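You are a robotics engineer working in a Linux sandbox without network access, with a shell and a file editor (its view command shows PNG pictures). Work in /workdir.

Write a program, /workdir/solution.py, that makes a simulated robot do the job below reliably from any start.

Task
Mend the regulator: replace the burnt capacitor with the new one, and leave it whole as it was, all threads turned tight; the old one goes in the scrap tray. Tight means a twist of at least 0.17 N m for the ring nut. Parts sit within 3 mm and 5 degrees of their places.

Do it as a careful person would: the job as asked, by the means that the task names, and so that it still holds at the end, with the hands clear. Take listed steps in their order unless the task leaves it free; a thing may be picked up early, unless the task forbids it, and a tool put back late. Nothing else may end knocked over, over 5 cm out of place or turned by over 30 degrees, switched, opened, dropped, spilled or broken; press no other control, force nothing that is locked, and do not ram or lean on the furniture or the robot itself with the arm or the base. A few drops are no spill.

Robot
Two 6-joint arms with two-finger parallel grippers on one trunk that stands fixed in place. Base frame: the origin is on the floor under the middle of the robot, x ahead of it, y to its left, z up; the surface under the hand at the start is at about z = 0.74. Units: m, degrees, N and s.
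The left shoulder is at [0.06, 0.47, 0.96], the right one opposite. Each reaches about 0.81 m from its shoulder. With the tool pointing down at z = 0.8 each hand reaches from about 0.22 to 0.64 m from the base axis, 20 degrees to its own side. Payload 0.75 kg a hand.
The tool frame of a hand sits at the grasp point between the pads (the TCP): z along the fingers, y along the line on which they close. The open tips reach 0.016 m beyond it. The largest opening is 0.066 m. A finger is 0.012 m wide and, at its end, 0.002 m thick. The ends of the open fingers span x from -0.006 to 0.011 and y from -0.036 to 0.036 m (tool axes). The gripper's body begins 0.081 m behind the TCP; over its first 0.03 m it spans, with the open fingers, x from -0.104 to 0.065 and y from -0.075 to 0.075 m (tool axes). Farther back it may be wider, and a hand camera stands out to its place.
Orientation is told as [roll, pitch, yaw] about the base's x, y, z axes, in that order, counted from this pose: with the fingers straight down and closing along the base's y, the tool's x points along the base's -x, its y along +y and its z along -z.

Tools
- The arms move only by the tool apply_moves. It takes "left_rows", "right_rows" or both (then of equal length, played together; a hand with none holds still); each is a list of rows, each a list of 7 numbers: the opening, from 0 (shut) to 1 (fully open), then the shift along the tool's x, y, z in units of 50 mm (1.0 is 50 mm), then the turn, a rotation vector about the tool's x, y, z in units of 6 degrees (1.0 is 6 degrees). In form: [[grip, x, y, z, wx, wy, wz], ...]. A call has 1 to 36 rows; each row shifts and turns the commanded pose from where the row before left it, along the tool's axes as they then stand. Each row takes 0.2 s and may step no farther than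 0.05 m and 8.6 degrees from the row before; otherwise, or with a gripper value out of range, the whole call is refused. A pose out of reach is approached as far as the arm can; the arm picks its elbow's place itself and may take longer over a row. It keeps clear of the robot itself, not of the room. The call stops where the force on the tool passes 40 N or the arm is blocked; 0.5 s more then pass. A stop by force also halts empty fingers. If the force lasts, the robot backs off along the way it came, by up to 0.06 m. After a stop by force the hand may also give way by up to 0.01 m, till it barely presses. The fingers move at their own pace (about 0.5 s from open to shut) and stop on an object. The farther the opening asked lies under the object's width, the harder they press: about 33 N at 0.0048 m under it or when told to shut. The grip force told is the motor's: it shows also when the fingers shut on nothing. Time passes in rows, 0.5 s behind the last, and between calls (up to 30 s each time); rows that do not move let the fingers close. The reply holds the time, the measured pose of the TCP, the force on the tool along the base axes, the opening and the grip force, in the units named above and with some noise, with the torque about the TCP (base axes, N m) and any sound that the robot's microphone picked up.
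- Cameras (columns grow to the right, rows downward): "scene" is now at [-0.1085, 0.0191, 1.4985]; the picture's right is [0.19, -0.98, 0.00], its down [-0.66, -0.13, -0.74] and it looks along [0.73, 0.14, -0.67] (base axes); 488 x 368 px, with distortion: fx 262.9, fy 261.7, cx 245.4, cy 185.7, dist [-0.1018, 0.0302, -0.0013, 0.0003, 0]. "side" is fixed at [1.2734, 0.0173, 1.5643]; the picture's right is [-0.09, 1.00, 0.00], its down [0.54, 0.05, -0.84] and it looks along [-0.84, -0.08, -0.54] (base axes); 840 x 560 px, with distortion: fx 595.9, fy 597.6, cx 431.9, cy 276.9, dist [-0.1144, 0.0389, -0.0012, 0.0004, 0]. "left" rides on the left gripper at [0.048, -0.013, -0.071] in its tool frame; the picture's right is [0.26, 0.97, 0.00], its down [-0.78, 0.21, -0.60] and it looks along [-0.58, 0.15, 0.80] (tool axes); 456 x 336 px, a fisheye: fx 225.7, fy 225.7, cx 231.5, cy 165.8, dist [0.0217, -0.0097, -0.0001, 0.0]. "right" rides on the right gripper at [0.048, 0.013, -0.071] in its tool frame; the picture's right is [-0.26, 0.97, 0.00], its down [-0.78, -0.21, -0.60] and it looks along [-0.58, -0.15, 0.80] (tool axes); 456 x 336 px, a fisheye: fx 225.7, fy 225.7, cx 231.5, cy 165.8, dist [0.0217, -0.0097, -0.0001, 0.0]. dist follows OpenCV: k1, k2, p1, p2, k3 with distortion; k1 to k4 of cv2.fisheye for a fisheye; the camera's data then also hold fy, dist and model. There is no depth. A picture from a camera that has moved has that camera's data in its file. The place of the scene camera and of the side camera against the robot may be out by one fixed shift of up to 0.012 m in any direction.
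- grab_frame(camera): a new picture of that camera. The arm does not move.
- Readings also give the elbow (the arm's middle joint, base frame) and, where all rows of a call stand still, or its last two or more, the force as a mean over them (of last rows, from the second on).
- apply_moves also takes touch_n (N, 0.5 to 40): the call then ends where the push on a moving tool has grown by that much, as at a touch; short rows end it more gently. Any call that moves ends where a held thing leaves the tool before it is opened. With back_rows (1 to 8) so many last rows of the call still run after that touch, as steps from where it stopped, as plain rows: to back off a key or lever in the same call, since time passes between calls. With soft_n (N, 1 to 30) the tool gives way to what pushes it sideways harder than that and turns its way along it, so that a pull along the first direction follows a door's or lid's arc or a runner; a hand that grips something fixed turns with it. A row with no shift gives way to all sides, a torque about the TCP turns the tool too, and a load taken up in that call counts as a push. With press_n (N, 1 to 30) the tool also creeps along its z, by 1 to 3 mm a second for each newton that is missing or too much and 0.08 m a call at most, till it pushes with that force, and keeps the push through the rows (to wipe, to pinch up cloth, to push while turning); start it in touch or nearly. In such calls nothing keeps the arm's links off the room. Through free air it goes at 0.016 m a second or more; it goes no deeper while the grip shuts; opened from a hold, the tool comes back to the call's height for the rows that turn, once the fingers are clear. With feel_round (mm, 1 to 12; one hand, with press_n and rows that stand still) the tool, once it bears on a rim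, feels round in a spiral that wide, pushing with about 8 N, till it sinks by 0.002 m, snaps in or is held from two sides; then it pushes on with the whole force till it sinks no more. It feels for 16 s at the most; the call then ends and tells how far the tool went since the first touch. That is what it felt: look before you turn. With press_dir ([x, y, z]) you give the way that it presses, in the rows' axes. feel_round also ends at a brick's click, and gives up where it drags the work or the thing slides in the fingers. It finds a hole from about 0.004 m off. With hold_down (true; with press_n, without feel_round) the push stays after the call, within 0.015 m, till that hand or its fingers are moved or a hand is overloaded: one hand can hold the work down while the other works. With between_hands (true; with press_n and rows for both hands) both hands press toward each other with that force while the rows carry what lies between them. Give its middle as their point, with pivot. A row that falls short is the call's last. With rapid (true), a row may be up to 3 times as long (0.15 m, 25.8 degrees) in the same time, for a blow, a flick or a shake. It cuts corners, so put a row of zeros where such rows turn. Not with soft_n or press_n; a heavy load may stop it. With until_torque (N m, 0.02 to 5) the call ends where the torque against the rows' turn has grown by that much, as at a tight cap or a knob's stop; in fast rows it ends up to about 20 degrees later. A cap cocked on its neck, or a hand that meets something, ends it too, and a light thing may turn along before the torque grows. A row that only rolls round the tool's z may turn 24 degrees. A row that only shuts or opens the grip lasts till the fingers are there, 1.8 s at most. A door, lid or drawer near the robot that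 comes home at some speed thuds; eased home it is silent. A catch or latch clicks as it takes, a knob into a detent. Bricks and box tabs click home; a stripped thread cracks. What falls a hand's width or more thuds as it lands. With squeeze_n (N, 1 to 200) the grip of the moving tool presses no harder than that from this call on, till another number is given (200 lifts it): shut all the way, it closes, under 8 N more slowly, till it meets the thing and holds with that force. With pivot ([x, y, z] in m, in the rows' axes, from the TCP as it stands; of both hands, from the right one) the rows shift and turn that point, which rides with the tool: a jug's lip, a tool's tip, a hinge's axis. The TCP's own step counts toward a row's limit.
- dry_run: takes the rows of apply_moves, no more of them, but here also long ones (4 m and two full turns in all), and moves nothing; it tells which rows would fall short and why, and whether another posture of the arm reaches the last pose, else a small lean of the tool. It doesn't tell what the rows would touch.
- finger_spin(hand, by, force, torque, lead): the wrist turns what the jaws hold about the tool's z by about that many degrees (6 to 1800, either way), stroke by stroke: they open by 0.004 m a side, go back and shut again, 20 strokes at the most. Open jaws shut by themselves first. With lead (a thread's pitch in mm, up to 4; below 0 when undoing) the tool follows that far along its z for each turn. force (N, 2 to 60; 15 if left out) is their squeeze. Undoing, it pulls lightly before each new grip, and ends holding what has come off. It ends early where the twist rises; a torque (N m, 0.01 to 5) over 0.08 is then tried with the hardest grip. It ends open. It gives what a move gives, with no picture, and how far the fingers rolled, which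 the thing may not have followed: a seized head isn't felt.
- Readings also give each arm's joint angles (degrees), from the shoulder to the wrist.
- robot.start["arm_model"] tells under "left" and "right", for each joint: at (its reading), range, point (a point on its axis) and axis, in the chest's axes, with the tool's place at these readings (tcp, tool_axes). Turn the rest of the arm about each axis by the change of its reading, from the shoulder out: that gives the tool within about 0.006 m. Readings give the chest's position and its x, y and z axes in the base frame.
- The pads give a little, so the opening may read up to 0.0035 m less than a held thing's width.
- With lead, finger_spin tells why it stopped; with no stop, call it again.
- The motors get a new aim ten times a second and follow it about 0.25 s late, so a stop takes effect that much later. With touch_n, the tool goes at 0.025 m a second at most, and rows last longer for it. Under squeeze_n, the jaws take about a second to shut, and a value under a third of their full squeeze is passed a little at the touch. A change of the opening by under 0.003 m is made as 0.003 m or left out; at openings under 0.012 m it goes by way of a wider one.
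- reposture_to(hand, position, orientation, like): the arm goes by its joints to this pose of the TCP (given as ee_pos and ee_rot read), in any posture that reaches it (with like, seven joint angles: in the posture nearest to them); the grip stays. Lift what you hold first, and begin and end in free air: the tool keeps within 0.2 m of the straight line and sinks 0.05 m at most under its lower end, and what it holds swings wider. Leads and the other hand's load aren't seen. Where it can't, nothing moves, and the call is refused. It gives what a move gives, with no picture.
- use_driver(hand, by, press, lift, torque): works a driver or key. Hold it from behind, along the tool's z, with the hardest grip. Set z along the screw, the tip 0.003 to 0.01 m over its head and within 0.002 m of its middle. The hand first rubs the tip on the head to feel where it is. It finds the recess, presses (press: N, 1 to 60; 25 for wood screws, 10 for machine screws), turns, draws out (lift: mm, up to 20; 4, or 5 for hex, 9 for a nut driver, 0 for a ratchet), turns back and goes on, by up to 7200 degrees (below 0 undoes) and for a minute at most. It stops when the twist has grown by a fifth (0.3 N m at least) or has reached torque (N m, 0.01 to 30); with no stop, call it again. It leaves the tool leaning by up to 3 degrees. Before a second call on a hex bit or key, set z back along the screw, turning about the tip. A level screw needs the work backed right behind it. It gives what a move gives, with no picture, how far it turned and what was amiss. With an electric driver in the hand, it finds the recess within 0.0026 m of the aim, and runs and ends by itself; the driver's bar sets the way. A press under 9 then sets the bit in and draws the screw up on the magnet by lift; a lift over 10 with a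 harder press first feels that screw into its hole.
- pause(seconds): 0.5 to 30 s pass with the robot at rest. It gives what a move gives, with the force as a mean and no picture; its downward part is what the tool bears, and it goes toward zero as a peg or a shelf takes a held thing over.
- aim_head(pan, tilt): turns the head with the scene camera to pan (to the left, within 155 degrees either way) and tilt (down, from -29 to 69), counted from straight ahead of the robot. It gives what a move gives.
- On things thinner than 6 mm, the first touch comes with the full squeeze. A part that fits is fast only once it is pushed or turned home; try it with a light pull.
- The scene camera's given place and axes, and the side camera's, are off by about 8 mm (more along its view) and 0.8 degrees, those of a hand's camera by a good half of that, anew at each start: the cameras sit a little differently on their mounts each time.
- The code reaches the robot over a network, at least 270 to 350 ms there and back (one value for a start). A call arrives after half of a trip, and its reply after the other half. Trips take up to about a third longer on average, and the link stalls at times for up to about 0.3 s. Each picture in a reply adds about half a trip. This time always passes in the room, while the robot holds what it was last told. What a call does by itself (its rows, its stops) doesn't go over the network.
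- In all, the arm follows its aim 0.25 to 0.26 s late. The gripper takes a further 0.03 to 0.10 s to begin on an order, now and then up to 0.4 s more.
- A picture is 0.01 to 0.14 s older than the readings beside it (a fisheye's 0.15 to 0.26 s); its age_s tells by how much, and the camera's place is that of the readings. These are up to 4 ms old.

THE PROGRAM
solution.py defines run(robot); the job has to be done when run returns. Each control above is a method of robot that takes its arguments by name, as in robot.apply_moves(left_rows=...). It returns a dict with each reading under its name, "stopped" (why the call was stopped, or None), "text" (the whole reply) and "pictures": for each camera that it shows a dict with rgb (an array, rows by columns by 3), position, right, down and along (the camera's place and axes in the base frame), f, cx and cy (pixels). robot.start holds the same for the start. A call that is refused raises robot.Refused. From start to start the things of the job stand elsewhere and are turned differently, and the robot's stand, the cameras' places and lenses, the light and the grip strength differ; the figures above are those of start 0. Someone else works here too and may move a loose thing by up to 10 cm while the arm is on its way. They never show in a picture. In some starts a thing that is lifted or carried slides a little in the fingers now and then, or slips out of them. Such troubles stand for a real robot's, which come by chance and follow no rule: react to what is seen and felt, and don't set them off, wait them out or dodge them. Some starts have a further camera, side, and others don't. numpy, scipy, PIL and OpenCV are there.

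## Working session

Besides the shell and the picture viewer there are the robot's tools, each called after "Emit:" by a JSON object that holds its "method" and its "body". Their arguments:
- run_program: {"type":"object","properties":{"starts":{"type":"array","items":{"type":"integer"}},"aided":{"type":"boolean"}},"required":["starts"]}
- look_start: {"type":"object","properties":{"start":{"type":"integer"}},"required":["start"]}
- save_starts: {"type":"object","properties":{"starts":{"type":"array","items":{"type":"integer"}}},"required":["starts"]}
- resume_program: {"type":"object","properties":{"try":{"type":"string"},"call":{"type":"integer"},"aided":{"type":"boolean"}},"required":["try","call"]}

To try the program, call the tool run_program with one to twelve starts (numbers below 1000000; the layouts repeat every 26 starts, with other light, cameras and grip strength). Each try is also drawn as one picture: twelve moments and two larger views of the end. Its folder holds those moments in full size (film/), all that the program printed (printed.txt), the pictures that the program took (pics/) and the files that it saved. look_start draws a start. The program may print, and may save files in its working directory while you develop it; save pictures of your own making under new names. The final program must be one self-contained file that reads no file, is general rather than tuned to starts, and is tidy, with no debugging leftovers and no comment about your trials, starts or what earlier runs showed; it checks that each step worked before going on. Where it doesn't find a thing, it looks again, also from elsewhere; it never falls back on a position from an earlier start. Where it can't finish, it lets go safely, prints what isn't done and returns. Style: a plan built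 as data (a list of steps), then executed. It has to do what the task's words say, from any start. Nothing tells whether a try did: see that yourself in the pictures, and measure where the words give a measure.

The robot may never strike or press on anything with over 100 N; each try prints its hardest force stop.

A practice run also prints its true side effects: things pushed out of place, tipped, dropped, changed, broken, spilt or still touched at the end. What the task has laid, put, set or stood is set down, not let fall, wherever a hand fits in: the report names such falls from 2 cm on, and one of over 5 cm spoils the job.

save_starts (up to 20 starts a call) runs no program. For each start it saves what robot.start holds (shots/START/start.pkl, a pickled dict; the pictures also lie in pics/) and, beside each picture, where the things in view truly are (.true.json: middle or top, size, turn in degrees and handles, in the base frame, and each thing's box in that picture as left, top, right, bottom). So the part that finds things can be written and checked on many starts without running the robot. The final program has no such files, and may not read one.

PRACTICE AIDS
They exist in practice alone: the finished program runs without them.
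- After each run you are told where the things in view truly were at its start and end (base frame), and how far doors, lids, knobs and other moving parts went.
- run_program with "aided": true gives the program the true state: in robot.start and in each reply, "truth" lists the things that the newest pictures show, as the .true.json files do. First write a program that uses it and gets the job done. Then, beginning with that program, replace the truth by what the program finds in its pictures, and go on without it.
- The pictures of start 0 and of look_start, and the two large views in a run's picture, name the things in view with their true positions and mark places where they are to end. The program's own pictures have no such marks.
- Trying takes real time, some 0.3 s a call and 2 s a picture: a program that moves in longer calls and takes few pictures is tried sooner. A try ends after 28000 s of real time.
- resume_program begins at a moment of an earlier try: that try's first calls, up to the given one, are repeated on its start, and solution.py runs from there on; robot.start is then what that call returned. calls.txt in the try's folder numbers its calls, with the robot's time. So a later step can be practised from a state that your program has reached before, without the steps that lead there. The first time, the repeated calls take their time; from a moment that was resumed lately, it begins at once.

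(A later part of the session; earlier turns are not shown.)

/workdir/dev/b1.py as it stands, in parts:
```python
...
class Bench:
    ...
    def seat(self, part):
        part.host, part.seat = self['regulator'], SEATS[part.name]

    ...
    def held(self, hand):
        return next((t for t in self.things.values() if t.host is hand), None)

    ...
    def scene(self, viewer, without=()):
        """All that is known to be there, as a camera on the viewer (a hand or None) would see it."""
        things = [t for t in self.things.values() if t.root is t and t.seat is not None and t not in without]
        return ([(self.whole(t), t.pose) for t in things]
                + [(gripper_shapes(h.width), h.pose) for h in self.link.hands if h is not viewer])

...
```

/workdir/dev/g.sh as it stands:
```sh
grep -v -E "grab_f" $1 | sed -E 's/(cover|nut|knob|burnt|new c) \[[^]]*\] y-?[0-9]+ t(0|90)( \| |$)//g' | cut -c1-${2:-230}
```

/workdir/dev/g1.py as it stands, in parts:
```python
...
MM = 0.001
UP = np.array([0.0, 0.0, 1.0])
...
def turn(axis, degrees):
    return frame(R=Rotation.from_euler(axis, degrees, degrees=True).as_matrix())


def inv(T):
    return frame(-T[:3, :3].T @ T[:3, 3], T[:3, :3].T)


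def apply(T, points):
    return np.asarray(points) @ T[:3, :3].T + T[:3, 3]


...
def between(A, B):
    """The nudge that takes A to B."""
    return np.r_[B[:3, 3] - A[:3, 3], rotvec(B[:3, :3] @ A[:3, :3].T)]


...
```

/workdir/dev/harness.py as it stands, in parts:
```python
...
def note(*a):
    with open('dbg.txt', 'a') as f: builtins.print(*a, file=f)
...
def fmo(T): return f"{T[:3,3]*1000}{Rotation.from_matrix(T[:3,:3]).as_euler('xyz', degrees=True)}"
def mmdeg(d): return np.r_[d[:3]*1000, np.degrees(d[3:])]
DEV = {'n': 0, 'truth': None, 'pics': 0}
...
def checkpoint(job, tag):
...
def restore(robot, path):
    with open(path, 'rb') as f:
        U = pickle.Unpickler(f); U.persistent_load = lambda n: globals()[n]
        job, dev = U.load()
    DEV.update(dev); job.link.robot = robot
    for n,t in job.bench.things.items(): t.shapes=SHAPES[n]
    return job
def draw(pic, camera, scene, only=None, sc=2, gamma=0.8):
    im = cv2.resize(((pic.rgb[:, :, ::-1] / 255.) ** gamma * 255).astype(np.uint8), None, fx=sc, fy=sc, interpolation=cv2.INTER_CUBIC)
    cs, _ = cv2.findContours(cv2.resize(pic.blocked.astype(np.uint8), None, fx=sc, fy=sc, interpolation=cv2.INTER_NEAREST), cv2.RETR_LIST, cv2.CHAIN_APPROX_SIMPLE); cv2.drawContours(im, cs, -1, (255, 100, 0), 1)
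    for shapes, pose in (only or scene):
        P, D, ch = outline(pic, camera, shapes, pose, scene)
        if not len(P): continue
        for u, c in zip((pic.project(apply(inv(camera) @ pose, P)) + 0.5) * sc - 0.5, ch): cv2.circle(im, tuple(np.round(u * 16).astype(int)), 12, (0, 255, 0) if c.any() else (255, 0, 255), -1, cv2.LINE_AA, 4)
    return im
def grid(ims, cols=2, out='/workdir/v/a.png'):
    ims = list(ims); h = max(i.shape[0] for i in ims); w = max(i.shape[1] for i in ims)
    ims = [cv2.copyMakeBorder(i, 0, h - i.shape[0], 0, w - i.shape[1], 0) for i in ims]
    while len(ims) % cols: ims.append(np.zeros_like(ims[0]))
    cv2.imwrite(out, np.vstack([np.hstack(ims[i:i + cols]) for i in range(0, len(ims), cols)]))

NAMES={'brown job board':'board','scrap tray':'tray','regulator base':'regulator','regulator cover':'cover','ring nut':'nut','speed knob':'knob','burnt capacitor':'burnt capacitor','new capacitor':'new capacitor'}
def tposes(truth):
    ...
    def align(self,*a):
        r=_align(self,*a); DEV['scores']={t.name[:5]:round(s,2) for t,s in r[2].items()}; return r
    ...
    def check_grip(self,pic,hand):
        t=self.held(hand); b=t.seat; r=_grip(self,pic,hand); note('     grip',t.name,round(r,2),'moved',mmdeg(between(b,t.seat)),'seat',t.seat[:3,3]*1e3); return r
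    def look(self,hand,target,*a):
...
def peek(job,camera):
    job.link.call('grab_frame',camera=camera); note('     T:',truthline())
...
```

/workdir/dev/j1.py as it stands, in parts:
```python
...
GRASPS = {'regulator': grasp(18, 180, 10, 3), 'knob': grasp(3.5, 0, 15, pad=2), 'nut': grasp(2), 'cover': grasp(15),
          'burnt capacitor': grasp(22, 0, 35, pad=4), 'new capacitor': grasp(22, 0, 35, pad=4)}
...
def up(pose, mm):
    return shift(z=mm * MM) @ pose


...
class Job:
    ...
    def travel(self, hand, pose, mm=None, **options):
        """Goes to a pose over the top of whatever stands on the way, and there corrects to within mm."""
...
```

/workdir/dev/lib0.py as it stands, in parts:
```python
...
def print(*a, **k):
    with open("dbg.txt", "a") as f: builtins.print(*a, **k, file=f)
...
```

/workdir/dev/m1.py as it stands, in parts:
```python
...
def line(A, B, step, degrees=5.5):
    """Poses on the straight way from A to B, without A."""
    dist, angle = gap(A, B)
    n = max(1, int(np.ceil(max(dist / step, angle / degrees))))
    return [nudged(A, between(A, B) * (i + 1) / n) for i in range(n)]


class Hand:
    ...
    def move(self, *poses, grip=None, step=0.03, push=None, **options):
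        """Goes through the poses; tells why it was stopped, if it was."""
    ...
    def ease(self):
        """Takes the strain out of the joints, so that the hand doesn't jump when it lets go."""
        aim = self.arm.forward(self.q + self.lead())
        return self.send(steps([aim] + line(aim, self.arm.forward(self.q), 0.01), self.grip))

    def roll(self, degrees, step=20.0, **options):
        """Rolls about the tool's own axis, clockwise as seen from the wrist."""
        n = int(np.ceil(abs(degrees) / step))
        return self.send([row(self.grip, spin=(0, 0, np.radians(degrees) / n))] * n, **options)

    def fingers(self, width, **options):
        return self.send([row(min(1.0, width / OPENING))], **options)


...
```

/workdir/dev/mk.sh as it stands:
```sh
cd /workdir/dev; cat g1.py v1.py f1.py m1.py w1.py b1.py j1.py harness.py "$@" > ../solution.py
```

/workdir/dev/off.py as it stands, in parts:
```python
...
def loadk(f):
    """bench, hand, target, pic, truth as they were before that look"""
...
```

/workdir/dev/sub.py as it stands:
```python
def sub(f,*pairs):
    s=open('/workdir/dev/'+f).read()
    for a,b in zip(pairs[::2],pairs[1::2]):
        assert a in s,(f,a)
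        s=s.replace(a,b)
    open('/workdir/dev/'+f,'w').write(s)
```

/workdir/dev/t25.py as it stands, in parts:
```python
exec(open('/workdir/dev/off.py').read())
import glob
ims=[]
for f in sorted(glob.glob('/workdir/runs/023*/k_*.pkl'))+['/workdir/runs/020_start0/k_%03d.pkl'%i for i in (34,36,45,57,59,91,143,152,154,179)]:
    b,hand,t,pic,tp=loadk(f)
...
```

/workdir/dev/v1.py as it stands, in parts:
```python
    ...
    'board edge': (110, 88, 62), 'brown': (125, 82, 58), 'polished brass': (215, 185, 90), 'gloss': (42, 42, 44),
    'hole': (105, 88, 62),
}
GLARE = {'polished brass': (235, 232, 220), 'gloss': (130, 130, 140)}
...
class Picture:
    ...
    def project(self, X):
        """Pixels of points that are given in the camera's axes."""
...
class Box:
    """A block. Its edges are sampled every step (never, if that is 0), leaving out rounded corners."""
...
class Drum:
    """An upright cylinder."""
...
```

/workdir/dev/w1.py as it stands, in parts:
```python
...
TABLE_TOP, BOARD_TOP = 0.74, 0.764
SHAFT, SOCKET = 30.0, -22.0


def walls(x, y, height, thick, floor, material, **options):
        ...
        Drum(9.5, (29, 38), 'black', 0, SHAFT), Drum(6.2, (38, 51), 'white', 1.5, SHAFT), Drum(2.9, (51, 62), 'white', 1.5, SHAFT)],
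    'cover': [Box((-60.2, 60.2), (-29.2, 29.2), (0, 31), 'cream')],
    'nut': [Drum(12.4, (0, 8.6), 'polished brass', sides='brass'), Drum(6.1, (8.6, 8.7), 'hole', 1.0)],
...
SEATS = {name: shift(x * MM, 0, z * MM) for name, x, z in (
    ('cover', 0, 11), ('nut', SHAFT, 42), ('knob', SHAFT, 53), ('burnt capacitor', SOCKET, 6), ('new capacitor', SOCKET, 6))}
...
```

View /workdir/v/b.png

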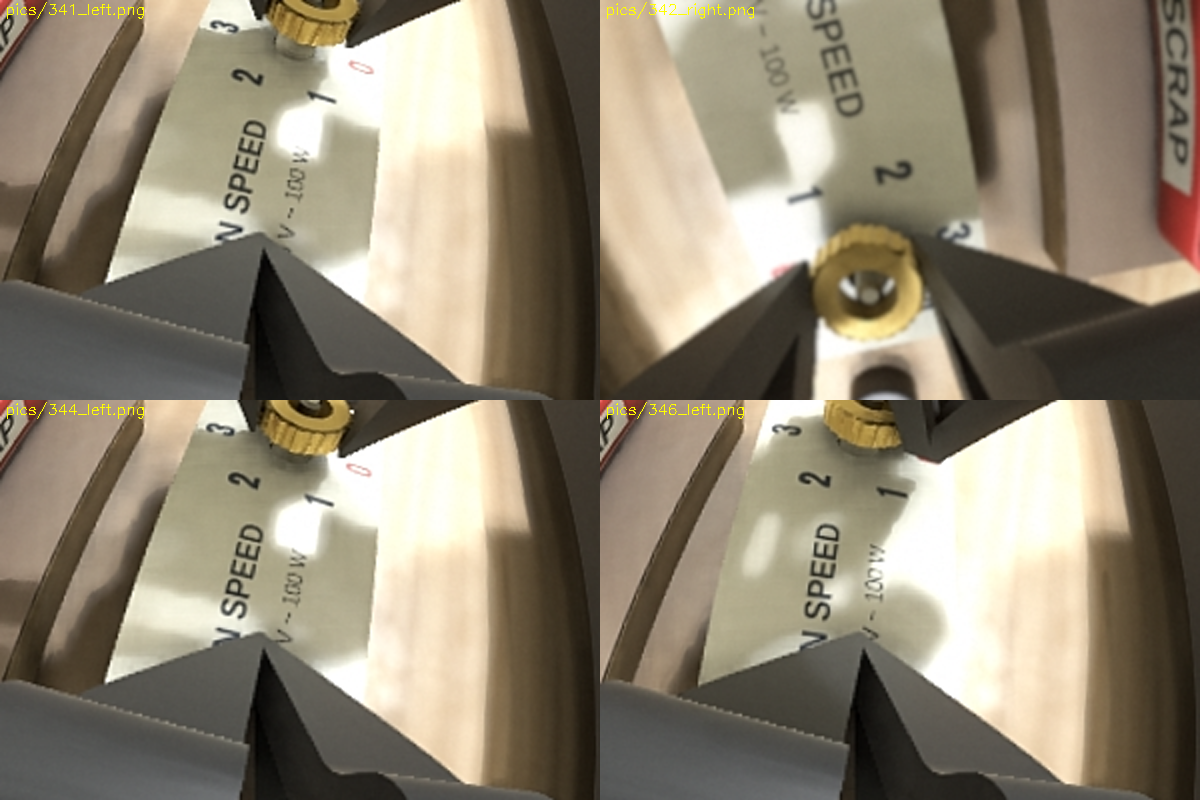

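View /workdir/v/a.png

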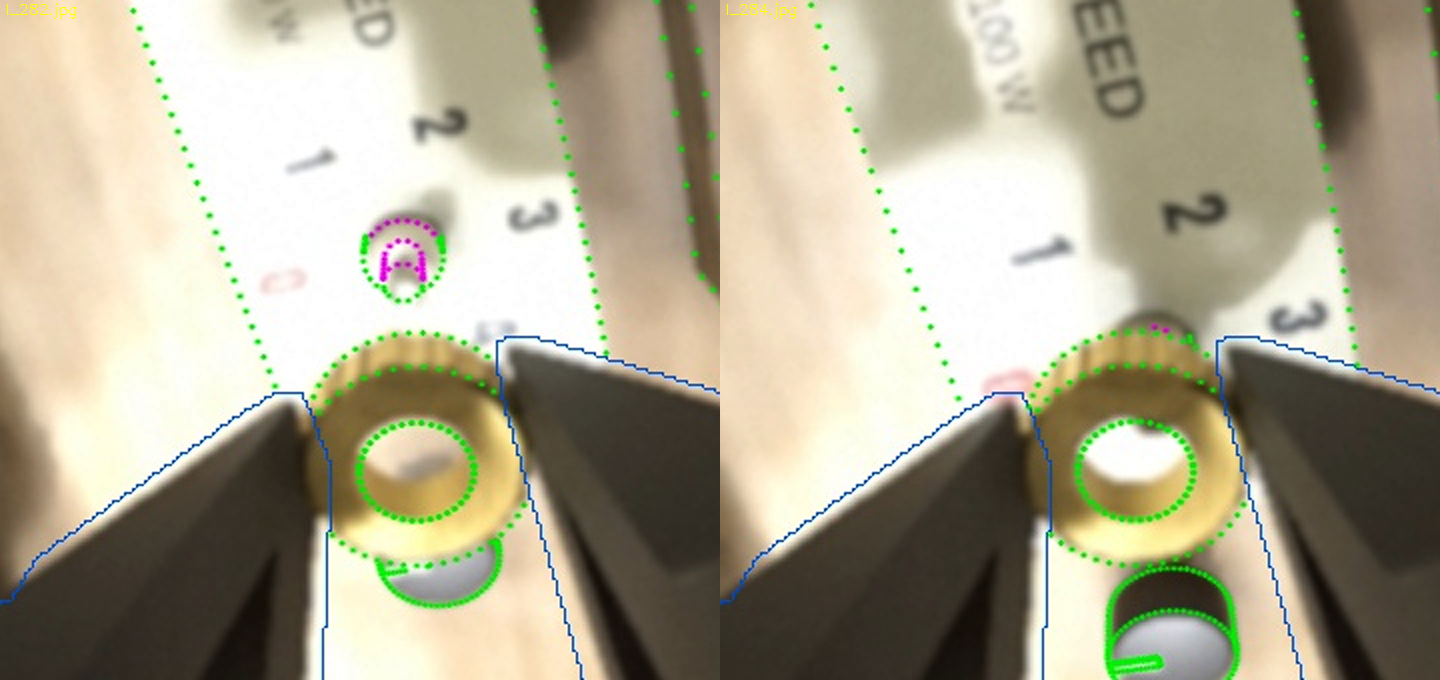

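```bash
cd /workdir; cat > dev/t26.py <<'EOF'
exec(open('/workdir/dev/off.py').read())
import glob
ims=[]
S=8
for f in ['020_start0/k_008','020_start0/k_010','022_start0/k_231','022_start0/k_233','023_start0/k_261','020_start0/k_152']:
    b,hand,t,pic,tp=loadk('/workdir/runs/'+f+'.pkl')
    if hand.looks==0: b.look(hand,t)
    tool,fits,scores=b.align(pic,hand,hand.pose,(9,6,4,3,2,2))
    pose=fits[t].pose@(SEATS['cover'] if t.name=='regulator' else np.eye(4))
    x,y=np.meshgrid(np.arange(-10*S,65*S)/S,-np.arange(-33*S,33*S)/S)
    uv=pic.project(apply(inv(tool.pose@hand.mount)@pose,np.stack([x,y,0*x+31],-1)*MM)).astype(np.float32)
    im=cv2.remap(pic.rgb[:,:,::-1],uv,None,cv2.INTER_CUBIC)
    for gx in range(-10,65,10): cv2.line(im,((gx+10)*S,0),((gx+10)*S,999),(255,100,0),1); cv2.putText(im,str(gx),((gx+10)*S+2,12),0,.4,(0,0,255))
    for gy in range(-30,31,10): cv2.line(im,(0,(33-gy)*S),(999,(33-gy)*S),(255,100,0),1); cv2.putText(im,str(gy),(2,(33-gy)*S-2),0,.4,(0,0,255))
    ims.append(im)
grid(ims,3)
EOF
python dev/t26.py
```

```text
Traceback (most recent call last):
  File "/workdir/dev/t26.py", line 9, in <module>
    pose=fits[t].pose@(SEATS['cover'] if t.name=='regulator' else np.eye(4))
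         ~~~~^^^
KeyError: <__main__.Thing object at 0x7fad389a5f30>
```

View /workdir/v/a.png

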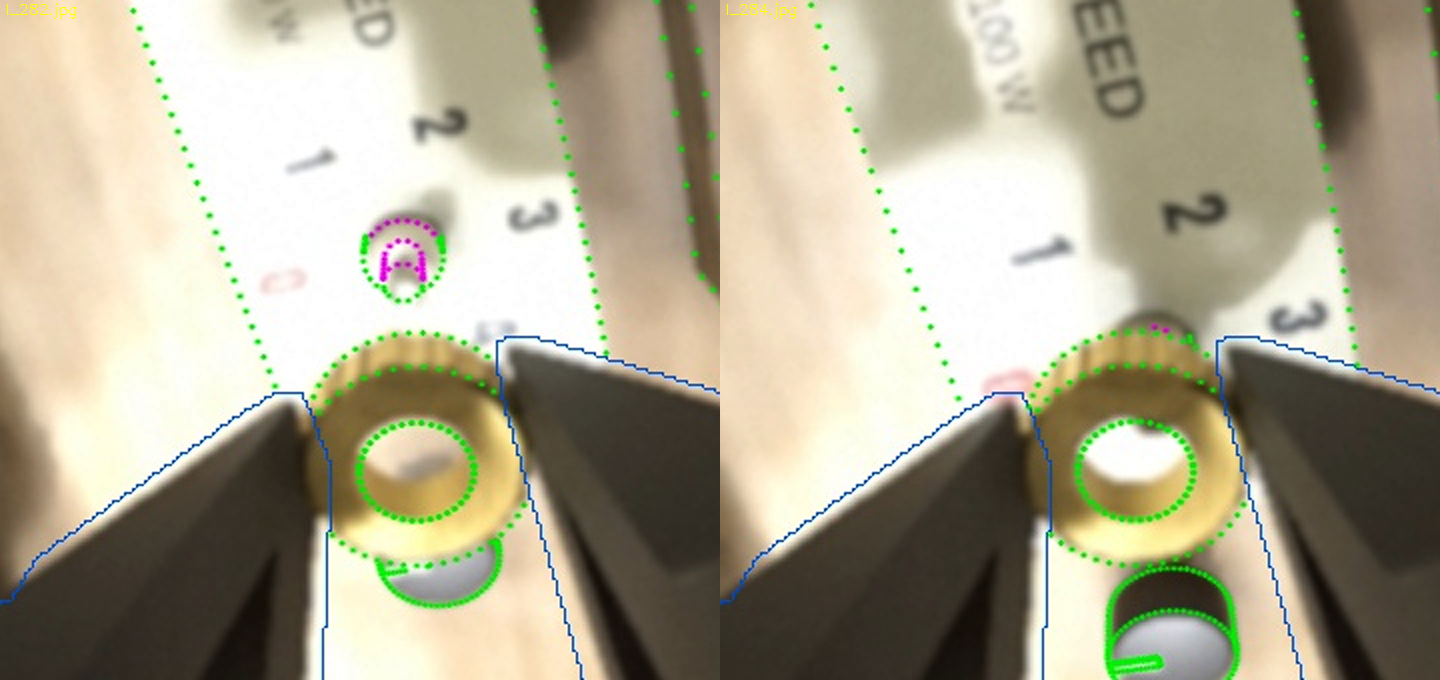

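```bash
cd /workdir; sed -i "s#'020_start0/k_008',##; s#'020_start0/k_152'#'020_start0/k_152','023_start0/k_264'#" dev/t26.py; python dev/t26.py
```

```text
(no output)
```

View /workdir/v/a.png

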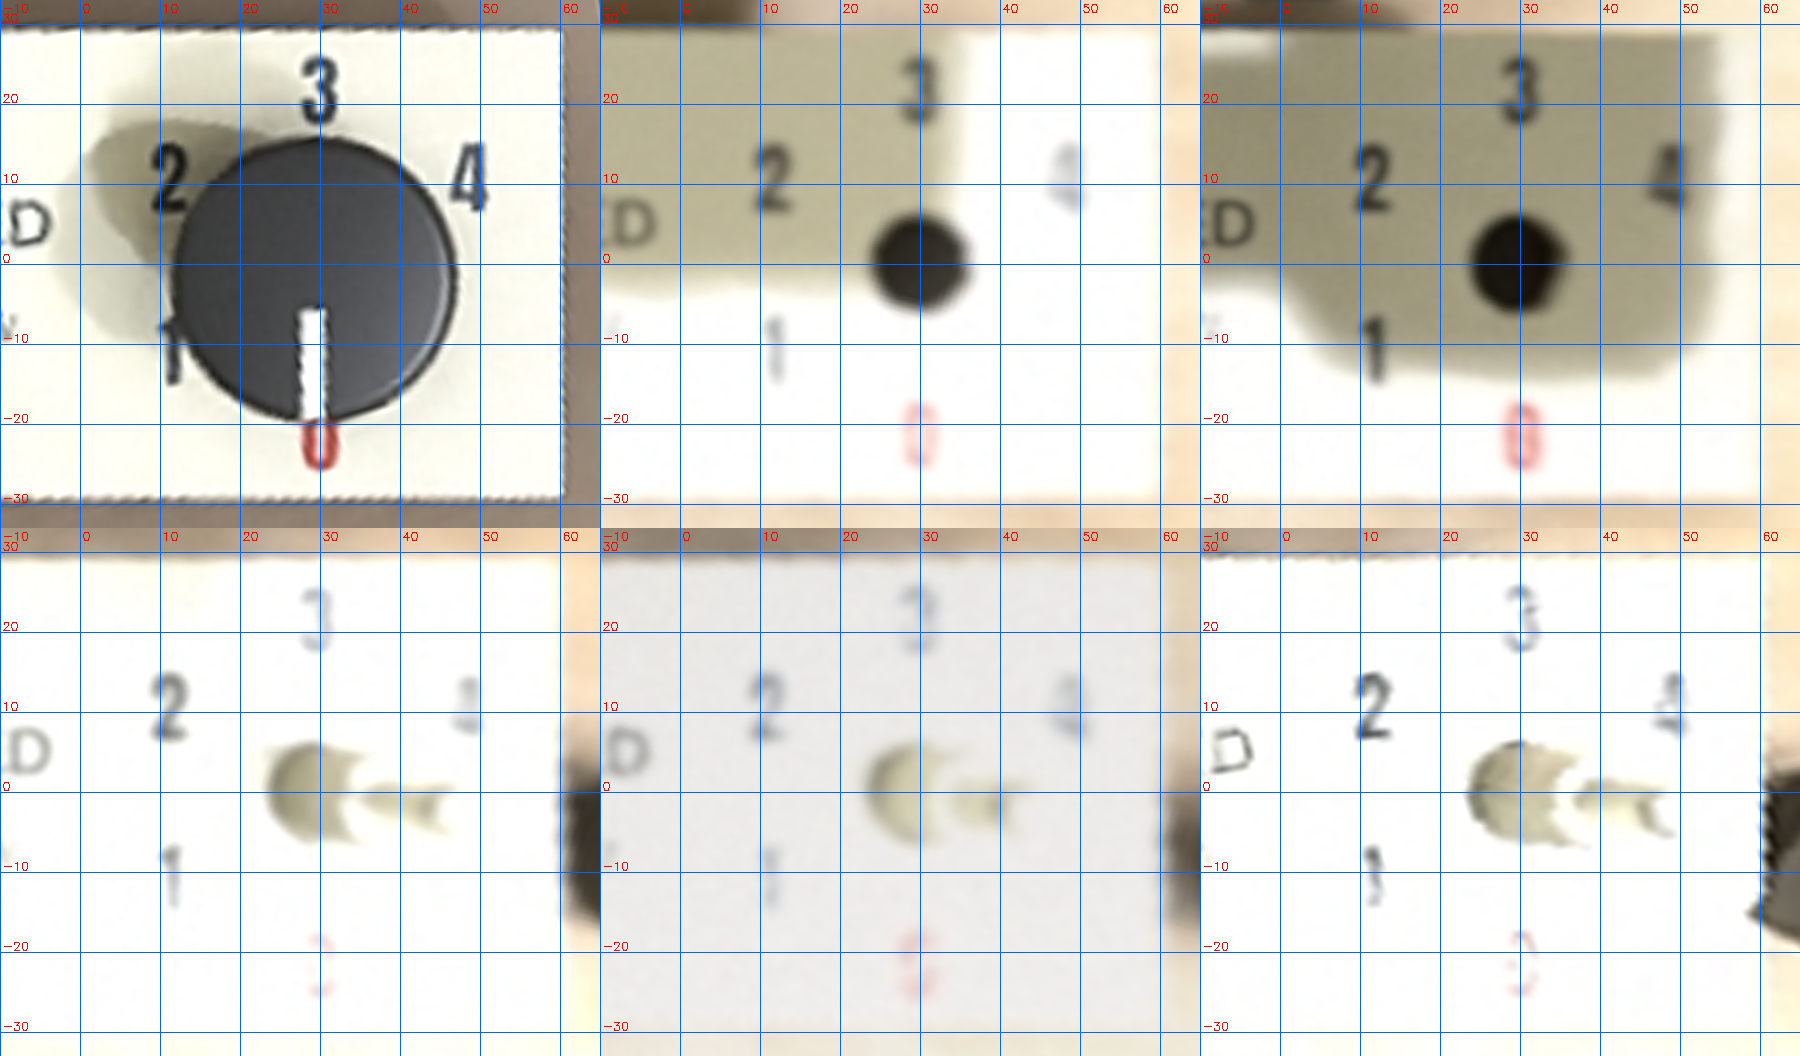

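```bash
cd /workdir; python - <<'EOF'
import sys; sys.path.insert(0,'dev')
from sub import sub
sub('v1.py',"    'hole': (105, 88, 62),\n","    'hole': (105, 88, 62), 'ink': (150, 150, 135), 'red ink': (210, 160, 140),\n")
sub('w1.py',"""'cover': [Box((-60.2, 60.2), (-29.2, 29.2), (0, 31), 'cream')],""",
"""'cover': [Box((-60.2, 60.2), (-29.2, 29.2), (0, 31), 'cream'), Drum(6.1, (31, 31.05), 'ink', 1.5, SHAFT)] + [
        Box((x - w, x + w), (y - 4.1, y + 4.1), (31, 31.05), ink, 2, corner=0.5) for x, y, w, ink in DIGITS],""",
"SHAFT, SOCKET = 30.0, -22.0\n","SHAFT, SOCKET = 30.0, -22.0\nDIGITS = [(30, -21.5, 2.3, 'red ink'), (11.6, -10.7, 1.1, 'ink'), (11.1, 10.8, 2.3, 'ink'), (30, 21.5, 2.3, 'ink'), (48.6, 10.8, 2.2, 'ink')]\n")
EOF
cat > dev/t27.py <<'EOF'
exec(open('/workdir/dev/off.py').read())
import glob
ims=[]
for f in ['024_start0/k_282','024_start0/k_284','022_start0/k_231','022_start0/k_233','022_start0/k_251','023_start0/k_261','020_start0/k_036','020_start0/k_045','020_start0/k_059','020_start0/k_143','020_start0/k_154','020_start0/k_010']:
    b,hand,t,pic,tp=loadk('/workdir/runs/'+f+'.pkl')
    t0=time.time()
    if b.held(hand): 
        s=b.held(hand).seat; r=b.check_grip(pic,hand); print('  grip',round(r,2),mmdeg(between(s,b.held(hand).seat)))
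    tool,fits,scores=b.align(pic,hand,hand.pose,(9,6,4,3,2,2)); t0=time.time()-t0
    b.look(hand,t,0)
    h=b.held(hand)
    print(f,{t.name[:5]:round(s,2) for t,s in scores.items()},round(t0,1), (fmo(inv(b['regulator'].pose)@h.pose), fmo(inv(tp['regulator'])@tp[h.name])) if h and h.name in tp else '')
    ims.append(draw(pic,hand.pose@hand.mount,b.scene(hand))[:440,200:700])
grid(ims,4)
EOF
python dev/t27.py; python dev/t21.py | tail -30
```

```text
  grip 0.42 [-2.1 -0.  -0.8  0.   0.  -0. ]
024_start0/k_282 {'board': 0.77, 'tray': 0.43, 'regul': 0.58, 'knob': 0.66} 0.2 ('[34.4 -0.1 96.7][ 0.3 -0.7 -0.9]', '[32.  -0.6 98. ][  0.   0. -11.]')
  grip 0.41 [ 0.2 -0.  -0.2  0.  -0.6  0. ]
024_start0/k_284 {'board': 0.82, 'tray': 0.41, 'regul': 0.61, 'knob': 0.61} 0.2 ('[26.  -1.5 71.5][ 0.1 -1.7 -0.1]', '[25.  -1.4 72. ][  0.   0. -10.]')
022_start0/k_231 {'cover': 0.82} 0.1 
022_start0/k_233 {'cover': 0.77} 0.1 
  grip 0.75 [ 0.1 -0.1  0.6 -0.  -0.1 -0.2]
022_start0/k_251 {'board': 0.93, 'tray': 0.57, 'nut': 0.74} 0.2 ('[ 0.2 -1.8 42.1][-0.1 -0.7  0.5]', '[ 2. -2. 37.][0. 0. 0.]')
023_start0/k_261 {'board': 0.89, 'tray': 0.51, 'regul': 0.58, 'nut': 0.79, 'knob': 0.66} 0.2 
020_start0/k_036 {'board': 0.72, 'tray': 0.46, 'regul': 0.56} 0.3 
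  grip 0.57 [ 0.2 -0.1 -1.5 -0.   1.5 -7.5]
020_start0/k_045 {'board': 0.76, 'tray': 0.43, 'regul': 0.58} 0.3 ('[ 20.3 -15.8  84.7][ 0.7  2.4 10.7]', '[ 19.5 -14.7  83. ][0. 0. 3.]')
020_start0/k_059 {'board': 0.76, 'tray': 0.46, 'regul': 0.74, 'knob': 0.58} 0.4 
  grip 0.38 [-0.4 -0.  -0.3 -0.  -1.3  0. ]
020_start0/k_143 {'board': 0.75, 'tray': 0.49, 'regul': 0.58, 'knob': 0.55} 0.4 ('[24.7  3.  83.2][ 0.9 -1.   0.9]', '[26.  3. 83.][ 0.  0. -9.]')
020_start0/k_154 {'board': 0.78, 'regul': 0.54, 'nut': 0.84, 'knob': 0.61} 0.5 
020_start0/k_010 {'board': 0.76, 'regul': 0.93} 0.5 Traceback (most recent call last):
  File "/workdir/dev/t21.py", line 18, in <module>
    grid(ims,4)
    ~~~~^^^^^^^
  File "<string>", line 1162, in grid
ValueError: max() iterable argument is empty
```

View /workdir/v/a.png

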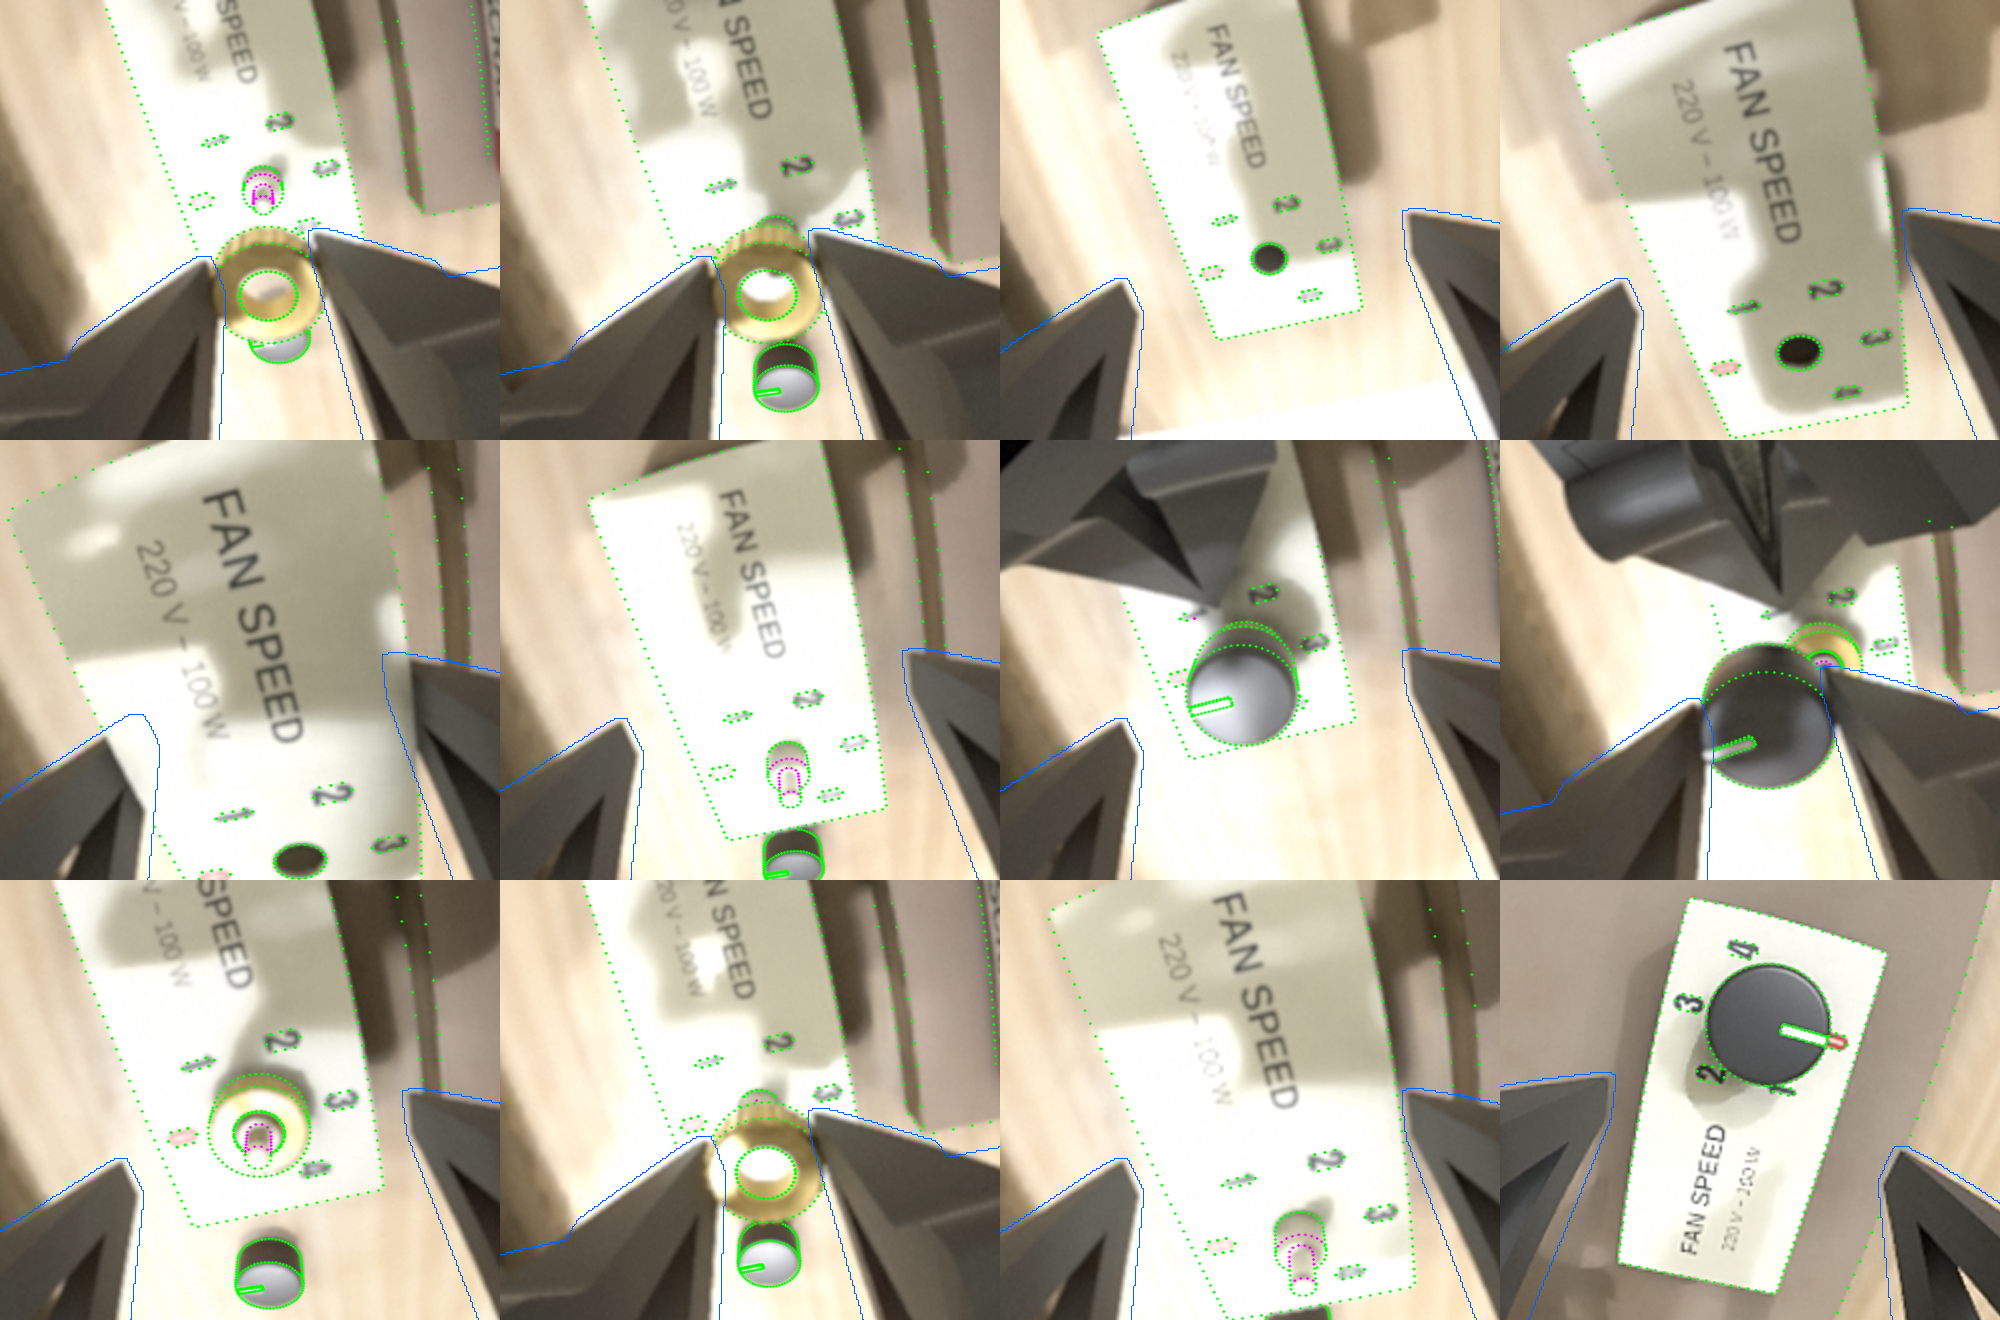

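```bash
cd /workdir; cat > dev/x1.py <<'EOF'
def run(robot):
    j=restore(robot,'/workdir/runs/024_start0/ck_284_hover.pkl'); L,R=j.left,j.right; b=j.bench
    part=b['nut']; hand=R
    where=lambda: j.regulator.pose@SEATS[part.name]@turn('z',170)@inv(part.seat)
    rel=lambda: note('   at',fmo(inv(j.regulator.pose@SEATS[part.name])@part.pose))
    b.look(R,j.regulator,0); rel()
    R.roll(-170); rel(); b.look(R,j.regulator,0); rel()
    j.travel(R,up(where(),25),1.5); rel()
    j.travel(R,up(where(),14),1.0,step=0.003); rel(); peek(j,'left')
    hand.move(up(where(),9),step=0.002,push=-2*UP); rel(); peek(j,'left'); DEV.pop('pic',None); checkpoint(j,'on')
    for i in range(3):
        hand.roll(60,step=15); rel(); peek(j,'left')
    b.seat(part)
    for k in range(14):
        part.seat=up(SEATS['nut'],max(0,9-0.75*(k+1)))
        hand.ease(); hand.fingers(0.036); hand.roll(-180)
        if k%4==0: b.look(R,j.regulator,0)
        hand.move(part.pose@turn('z',178)@GRASPS['nut']); hand.fingers(0)
        if k==8: DEV.pop('pic',None); checkpoint(j,'nearly')
        stop=hand.roll(180,step=20 if k<9 else 6,**({} if k<9 else dict(until_torque=0.2))); peek(j,'left')
        if stop: break
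EOF
sh dev/mk.sh x1.py
```

```text
(no output)
```

Emit:
{"method": "resume_program", "body": {"try": "024_start0", "call": 284, "aided": true}}

```text
start 0: the program ran to its end; ended at 710 s after 101 calls; force stops 0; side effects: regulator base was pushed out of place; regulator cover is still touched; ring nut is still touched; picture: runs/025_start0/film.png
truly, at the start (base frame, m): regulator cover middle [0.442, 0.215, 0.79], turned -90.0 degrees; new capacitor middle [0.427, 0.075, 0.781], turned -90.0 degrees; ring nut middle [0.442, 0.185, 0.81], turned -90.0 degrees; speed knob middle [0.442, 0.185, 0.825], turned -90.0 degrees; scrap tray top [0.442, -0.02, 0.768], turned -90.0 degrees; scrap tray middle [0.442, -0.02, 0.776], turned -90.0 degrees; regulator base middle [0.442, 0.215, 0.795], turned -90.0 degrees; brown job board middle [0.527, 0.215, 0.755], turned -90.0 degrees
truly, at the end (base frame, m): regulator cover middle [0.308, -0.022, 0.766], turned -90.0 degrees; new capacitor middle [0.308, 0.0, 0.761], turned -90.0 degrees; ring nut middle [0.308, -0.052, 0.786], turned 6.0 degrees; speed knob middle [0.295, -0.139, 0.748], turned -94.0 degrees; burnt capacitor middle [0.434, -0.031, 0.777], turned -118.0 degrees; scrap tray top [0.442, -0.02, 0.768], turned -90.0 degrees; regulator base middle [0.308, -0.022, 0.771], turned -90.0 degrees; scrap tray middle [0.442, -0.02, 0.776], turned -90.0 degrees; brown job board middle [0.527, 0.215, 0.755], turned -90.0 degrees
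```

```bash
cd /workdir; sh dev/g.sh runs/025*/dbg.txt 300 | sed -E 's/cover seat[^|]*\| new c seat[^|]*\|//' | grep -v -E " R[123] "
```

```text
     T:  nut seat[-5 -1 30] y-10 t0 | regul [307 -22 740] y-89 t0
     grip nut 0.42 moved [-0.  -0.  -0.1  0.  -0.8  0. ] seat [ 0.7 -0.1 17.2]
     look right regulator True {'board': 0.82, 'tray': 0.41, 'regul': 0.57, 'knob': 0.56} off [ 8.8 -8.5  0.4 -0.9  1.8 -3.4] rel [-2.  -0.2  0.4  0.  -0.2 -0.2] err [ 6.8 -3.3 -0.1]
   at [-4.  -1.5 29.5][-0.  -1.9 -0.1]
#286 apply_ t=544.3 R9 [312.3 -51.4 827.3][ 0.2  0.6 80.8] F[ -5.2 -10.7   0.3] T[ 25 -14   2] w23.7 g33   
   at [-3.  -2.  28.1][  0.3  -0.6 169.6]
     T:  nut seat[-4 -1 28] y160 t2 | regul [307 -22 740] y-89 t0
     grip nut 0.45 moved [-0.1 -0.1  1.1 -0.   0.6 -0. ] seat [ 0.6 -0.2 18.3]
     look right regulator True {'board': 0.56, 'tray': 0.54, 'regul': 0.78} off [ 9.  -7.4  1.  -0.9  1.9 -3.1] rel [-0.3 -0.2  0.6 -0.1  0.1  0.3] err [ 7.1 -2.6 -0. ]
   at [-3.4 -2.1 27.6][  0.4   0.  169.9]
#288 apply_ t=546.8 R4 [314.3 -54.5 824.4][ 0.   0.8 81.6] F[ 7.5 13.  -4.1] T[-26  20  -2] w23.7 g33   
   at [ 0.8 -0.2 24. ][  0.2   0.2 170.4]
#289 apply_ t=549.0 R7 [314.6 -54.4 813.7][ 0.   0.7 81.6] F[0.  1.1 3.7] T[-26  20  -9] w23.7 g33   
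   at [ 0.6  0.1 13.4][  0.2   0.1 170.3]
     T:  nut seat[ 0  0 14] y160 t2 | regul [307 -22 740] y-89 t0
#291 apply_ t=551.7 R7 [314.1 -54.8 807.8][-0.2  0.8 81.2] F[ 0.  -2.2  9.6] T[-15  51  -9] w23.7 g33   
   at [ 1.1 -0.4  7.5][ -0.1   0.2 169.9]
     T:  nut seat[ 0 -1  9] y159 t0 | regul [307 -23 740] y-89 t0
== checkpoint 292 on
#293 apply_ t=553.8 R4 [314.9 -55.2 807.6][-0.9  0.2 21.5] F[-4.8 -8.1  9.3] T[18 -1  4] w23.7 g34   
   at [ 1.3 -0.1  7.3][ -0.7  -0.4 110.2]
     T:  nut seat[ 0 -1  9] y99 t0 | regul [307 -23 740] y-89 t0
#295 apply_ t=556.0 R4 [315.1 -55.8 807. ][ -0.8  -0.8 -38.4] F[1.1 0.1 8.8] T[-5 -8 10] w23.5 g33   
   at [ 1.4 -0.   6.7][-0.6 -1.3 50.4]
     T:  nut seat[ 0 -1  8] y39 t0 | regul [307 -22 740] y-89 t0
#297 apply_ t=558.0 R4 [314.1 -56.3 806.6][  0.3  -1.1 -98.5] F[1.2 1.7 9.2] T[-36  38   1] w23.5 g33   
   at [ 1.5 -0.5  6.3][ 0.5 -1.6 -9.8]
     T:  nut seat[0 0 8] y-21 t0 | regul [307 -22 740] y-89 t0
#301 apply_ t=563.6 R9 [314.9 -54.2 808.4][-0.4  0.5 80.6] F[ 3.5  5.7 -3. ] T[-26  14  -3] w35.4 g0   
     T:  nut seat[0 0 8] y-21 t0 | regul [307 -22 740] y-89 t0
     look right regulator True {'board': 0.48, 'tray': 0.51, 'regul': 0.63} off [ 9.1 -6.8  0.6 -1.   1.8 -3.1] rel [-1.   0.4 -0.2  0.  -0.1  0.5] err [ 6.9 -2.9 -0.5]
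#303 apply_ t=566.3 R5 [313.1 -52.7 809. ][ 0.  0. 89.] F[ 8.  14.2 -4.6] T[-32  10   4] w35.4 g0   
#305 apply_ t=570.2 R9 [313.4 -56.  808.3][ -0.4  -0.4 -90.7] F[6.6 8.  0.2] T[-31  35   5] w23.5 g33   
     T:  nut seat[0 1 7] y159 t0 | regul [306 -22 740] y-90 t0
#309 apply_ t=575.7 R9 [316.2 -52.9 812.2][ 0.1 -0.3 88.2] F[ 4.6  7.5 -2.5] T[-28  24  -8] w36.3 g0   
#310 apply_ t=577.4 R4 [315.4 -54.1 809.8][ 0.  -0.3 88.8] F[1.4 2.5 3.5] T[-27  18  -5] w36.3 g0   
#312 apply_ t=581.4 R9 [315.2 -54.3 808.7][  0.2   0.1 -90.8] F[-0.3  0.8  2.6] T[-17  20   5] w23.5 g33   
     T:  nut seat[ 0 -1  7] y-20 t0 | regul [308 -22 740] y-89 t0
#316 apply_ t=586.9 R9 [314.8 -52.4 809.9][-0.3 -0.3 88.9] F[1.6 3.6 1. ] T[-19   1   3] w36.3 g0   
#317 apply_ t=588.5 R4 [314.  -54.5 806.1][ 0.1  0.1 89.1] F[-2.2 -3.2  3.1] T[ 26 -12   0] w36.3 g0   
#319 apply_ t=592.4 R9 [313.3 -54.4 805.4][ -0.3  -0.1 -90.7] F[0.9 1.5 1.1] T[ 6 46 -3] w23.2 g33   
     T:  nut seat[0 0 6] y161 t0 | regul [306 -22 740] y-90 t0
#323 apply_ t=597.7 R9 [312.2 -55.8 804.4][ 0.5  0.5 88.6] F[-4.8 -8.2  1.2] T[13 -6  0] w36.3 g0   
#324 apply_ t=599.3 R4 [314.5 -53.3 806.9][-0.1 -0.4 88.7] F[ 5.9  9.9 -5.6] T[-25  29  -5] w36.3 g0   
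#326 apply_ t=603.2 R9 [315.8 -55.7 806.7][  0.2  -0.  -90.9] F[ 4.4  7.5 -0.6] T[-41  33   9] w23.5 g33   
     T:  nut seat[0 0 5] y-20 t0 | regul [308 -22 740] y-88 t0
#330 apply_ t=608.7 R9 [315.7 -52.6 809.1][-0.4 -0.6 88.5] F[ 1.3  0.6 -3.7] T[ -5 -11   2] w36.3 g0   
     T:  nut seat[0 0 5] y-20 t0 | regul [308 -21 740] y-88 t0
     look right regulator True {'board': 0.48, 'tray': 0.55, 'regul': 0.66} off [ 8.9 -6.4  0.8 -1.2  1.9 -3.2] rel [ 0.6 -1.8  0.2 -0.1 -0.3 -0.8] err [ 7.  -2.9 -0.7]
#332 apply_ t=611.2 R4 [316.1 -50.9 806.8][-0.2 -0.1 89.1] F[-5.7 -9.8  2.5] T[ 21 -10  -2] w36.3 g0   
#334 apply_ t=615.2 R9 [319.2 -53.9 806. ][ -0.1  -0.4 -90.7] F[-0.8 -3.5  6.7] T[-46  36   7] w23.5 g33   
     T:  nut seat[0 0 4] y158 t0 | regul [311 -19 740] y-86 t0
#338 apply_ t=620.7 R9 [319.3 -51.4 806.9][-0.2 -0.2 88.7] F[ 1.8  0.5 -5. ] T[32 -9  2] w36.3 g0   
#339 apply_ t=622.4 R4 [315.6 -54.  803.7][ 0.2  0.1 89.4] F[ 5.4  8.8 -4.5] T[-3 11 -8] w36.3 g0   
#341 apply_ t=626.2 R9 [310.3 -51.1 803.8][ -0.2   0.1 -89.5] F[ 1.9  6.7 -2.9] T[23  0 -3] w23.2 g32   
     T:  nut seat[0 0 4] y-18 t0 | regul [305 -23 740] y-92 t0
#345 apply_ t=631.7 R9 [314.6 -52.9 804.6][-0.  -0.  89.7] F[-3.8 -6.5 -1.2] T[ 26 -19   5] w36.1 g0   
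#346 apply_ t=633.3 R4 [314.9 -52.1 803.8][-0.  -0.2 89.4] F[-5.  -8.4  1.7] T[25 -5 -3] w36.1 g0   
#348 apply_ t=637.1 R9 [316.3 -56.4 802.6][ -0.4  -0.6 -90.4] F[1.2 0.  5.5] T[-34  44   7] w23.2 g33   
     T:  nut seat[0 0 3] y160 t0 | regul [309 -22 740] y-88 t0
#352 apply_ t=642.6 R9 [317.1 -52.8 805.4][-0.1 -0.  88.7] F[ 0.5  0.9 -2.9] T[ 1  9 -4] w36.3 g0   
#353 apply_ t=644.3 R4 [315.9 -53.6 802.9][-0.1 -0.  89.3] F[2.7 1.8 3.4] T[-29  17  -5] w36.3 g0   
#355 apply_ t=648.3 R9 [315.7 -53.5 802. ][ -0.1   0.2 -90. ] F[ 0.2 -0.2  4.1] T[-16  28  -2] w23.2 g33   
     T:  nut seat[ 0 -1  2] y-18 t0 | regul [309 -22 740] y-89 t0
#359 apply_ t=653.6 R9 [314.8 -53.1 802.6][ 0.2 -0.1 89.3] F[-2.  -4.5 -0.1] T[-1  0 -1] w36.3 g0   
     T:  nut seat[ 0 -1  2] y-18 t0 | regul [309 -22 740] y-89 t0
     look right regulator True {'board': 0.47, 'tray': 0.55, 'regul': 0.66} off [ 8.9 -6.   1.  -1.4  1.9 -3.2] rel [-0.2 -0.1  0.2  0.  -0.2  0.5] err [ 6.4 -1.9 -0.2]
#361 apply_ t=656.2 R4 [315.1 -52.3 803.1][ 0.  -0.1 89.2] F[-1.8 -3.7  2.2] T[-24  23 -10] w36.3 g0   
== checkpoint 362 nearly
#363 apply_ t=660.1 R9 [315.8 -54.2 802.2][ -0.1  -0.2 -90.3] F[-1.  -0.6  3.4] T[-9 -5 11] w23.5 g33   
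     T:  nut seat[ 0 -1  1] y163 t0 | regul [309 -21 740] y-89 t0
#367 apply_ t=665.6 R9 [317.5 -51.3 804.6][-0.2 -0.4 88.9] F[-0.7 -0.7 -1.7] T[-26   6   2] w35.4 g0   
#368 apply_ t=667.3 R4 [316.8 -53.4 801.8][-0.2  0.  89.1] F[-0.2 -0.9  3.1] T[ 1 -9  1] w35.4 g0   
#370 apply_ t=678.1 R30 [315.5 -52.5 800.3][  0.3  -0.  -90.4] F[6.  9.2 5.8] T[-33  44   0] w23.5 g33 until_torque=0.2  
     T:  nut seat[ 0 -1  1] y-16 t0 | regul [309 -22 740] y-89 t0
#374 apply_ t=683.6 R9 [316.3 -50.2 804.1][-0.2 -0.3 89.2] F[ 0.3  1.2 -0.5] T[-13  -6   7] w36.6 g0   
#375 apply_ t=685.2 R4 [314.4 -53.8 799.9][ 0.1  0.1 89. ] F[2.9 5.1 0.5] T[-32  21  -5] w36.6 g0   
#377 apply_ t=693.9 R30 [313.8 -53.5 799.2][ -0.1  -0.3 -90.3] F[-1.2 -2.  -0.1] T[-3 20 13] w23.5 g33 until_torque=0.2  
     T:  nut seat[0 0 0] y166 t0 | regul [307 -22 740] y-90 t0
#381 apply_ t=699.1 R9 [316.9 -54.6 799.5][ 0.  -0.1 88.2] F[-2.9 -3.7  1.2] T[ 26 -22   1] w36.6 g0   
#382 apply_ t=700.7 R4 [315.9 -53.2 799.5][-0.1  0.4 88.7] F[ -6.6 -12.2   2.9] T[ 52 -13  -6] w36.6 g0   
#384 apply_ t=709.1 R30 [316.2 -54.8 799.3][ -0.7  -0.3 -25.9] F[2.5 5.1 0.9] T[-26  21 -26] w23.5 g33 until_torque=0.2 STOP stopped in row 20 (right hand): the torque grew by the amount asked; the commanded pose is now the m ['stopped in row 20 (right hand): the torque grew by the amount asked; the
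     T:  nut seat[0 0 0] y96 t0 | regul [308 -22 740] y-90 t0
```

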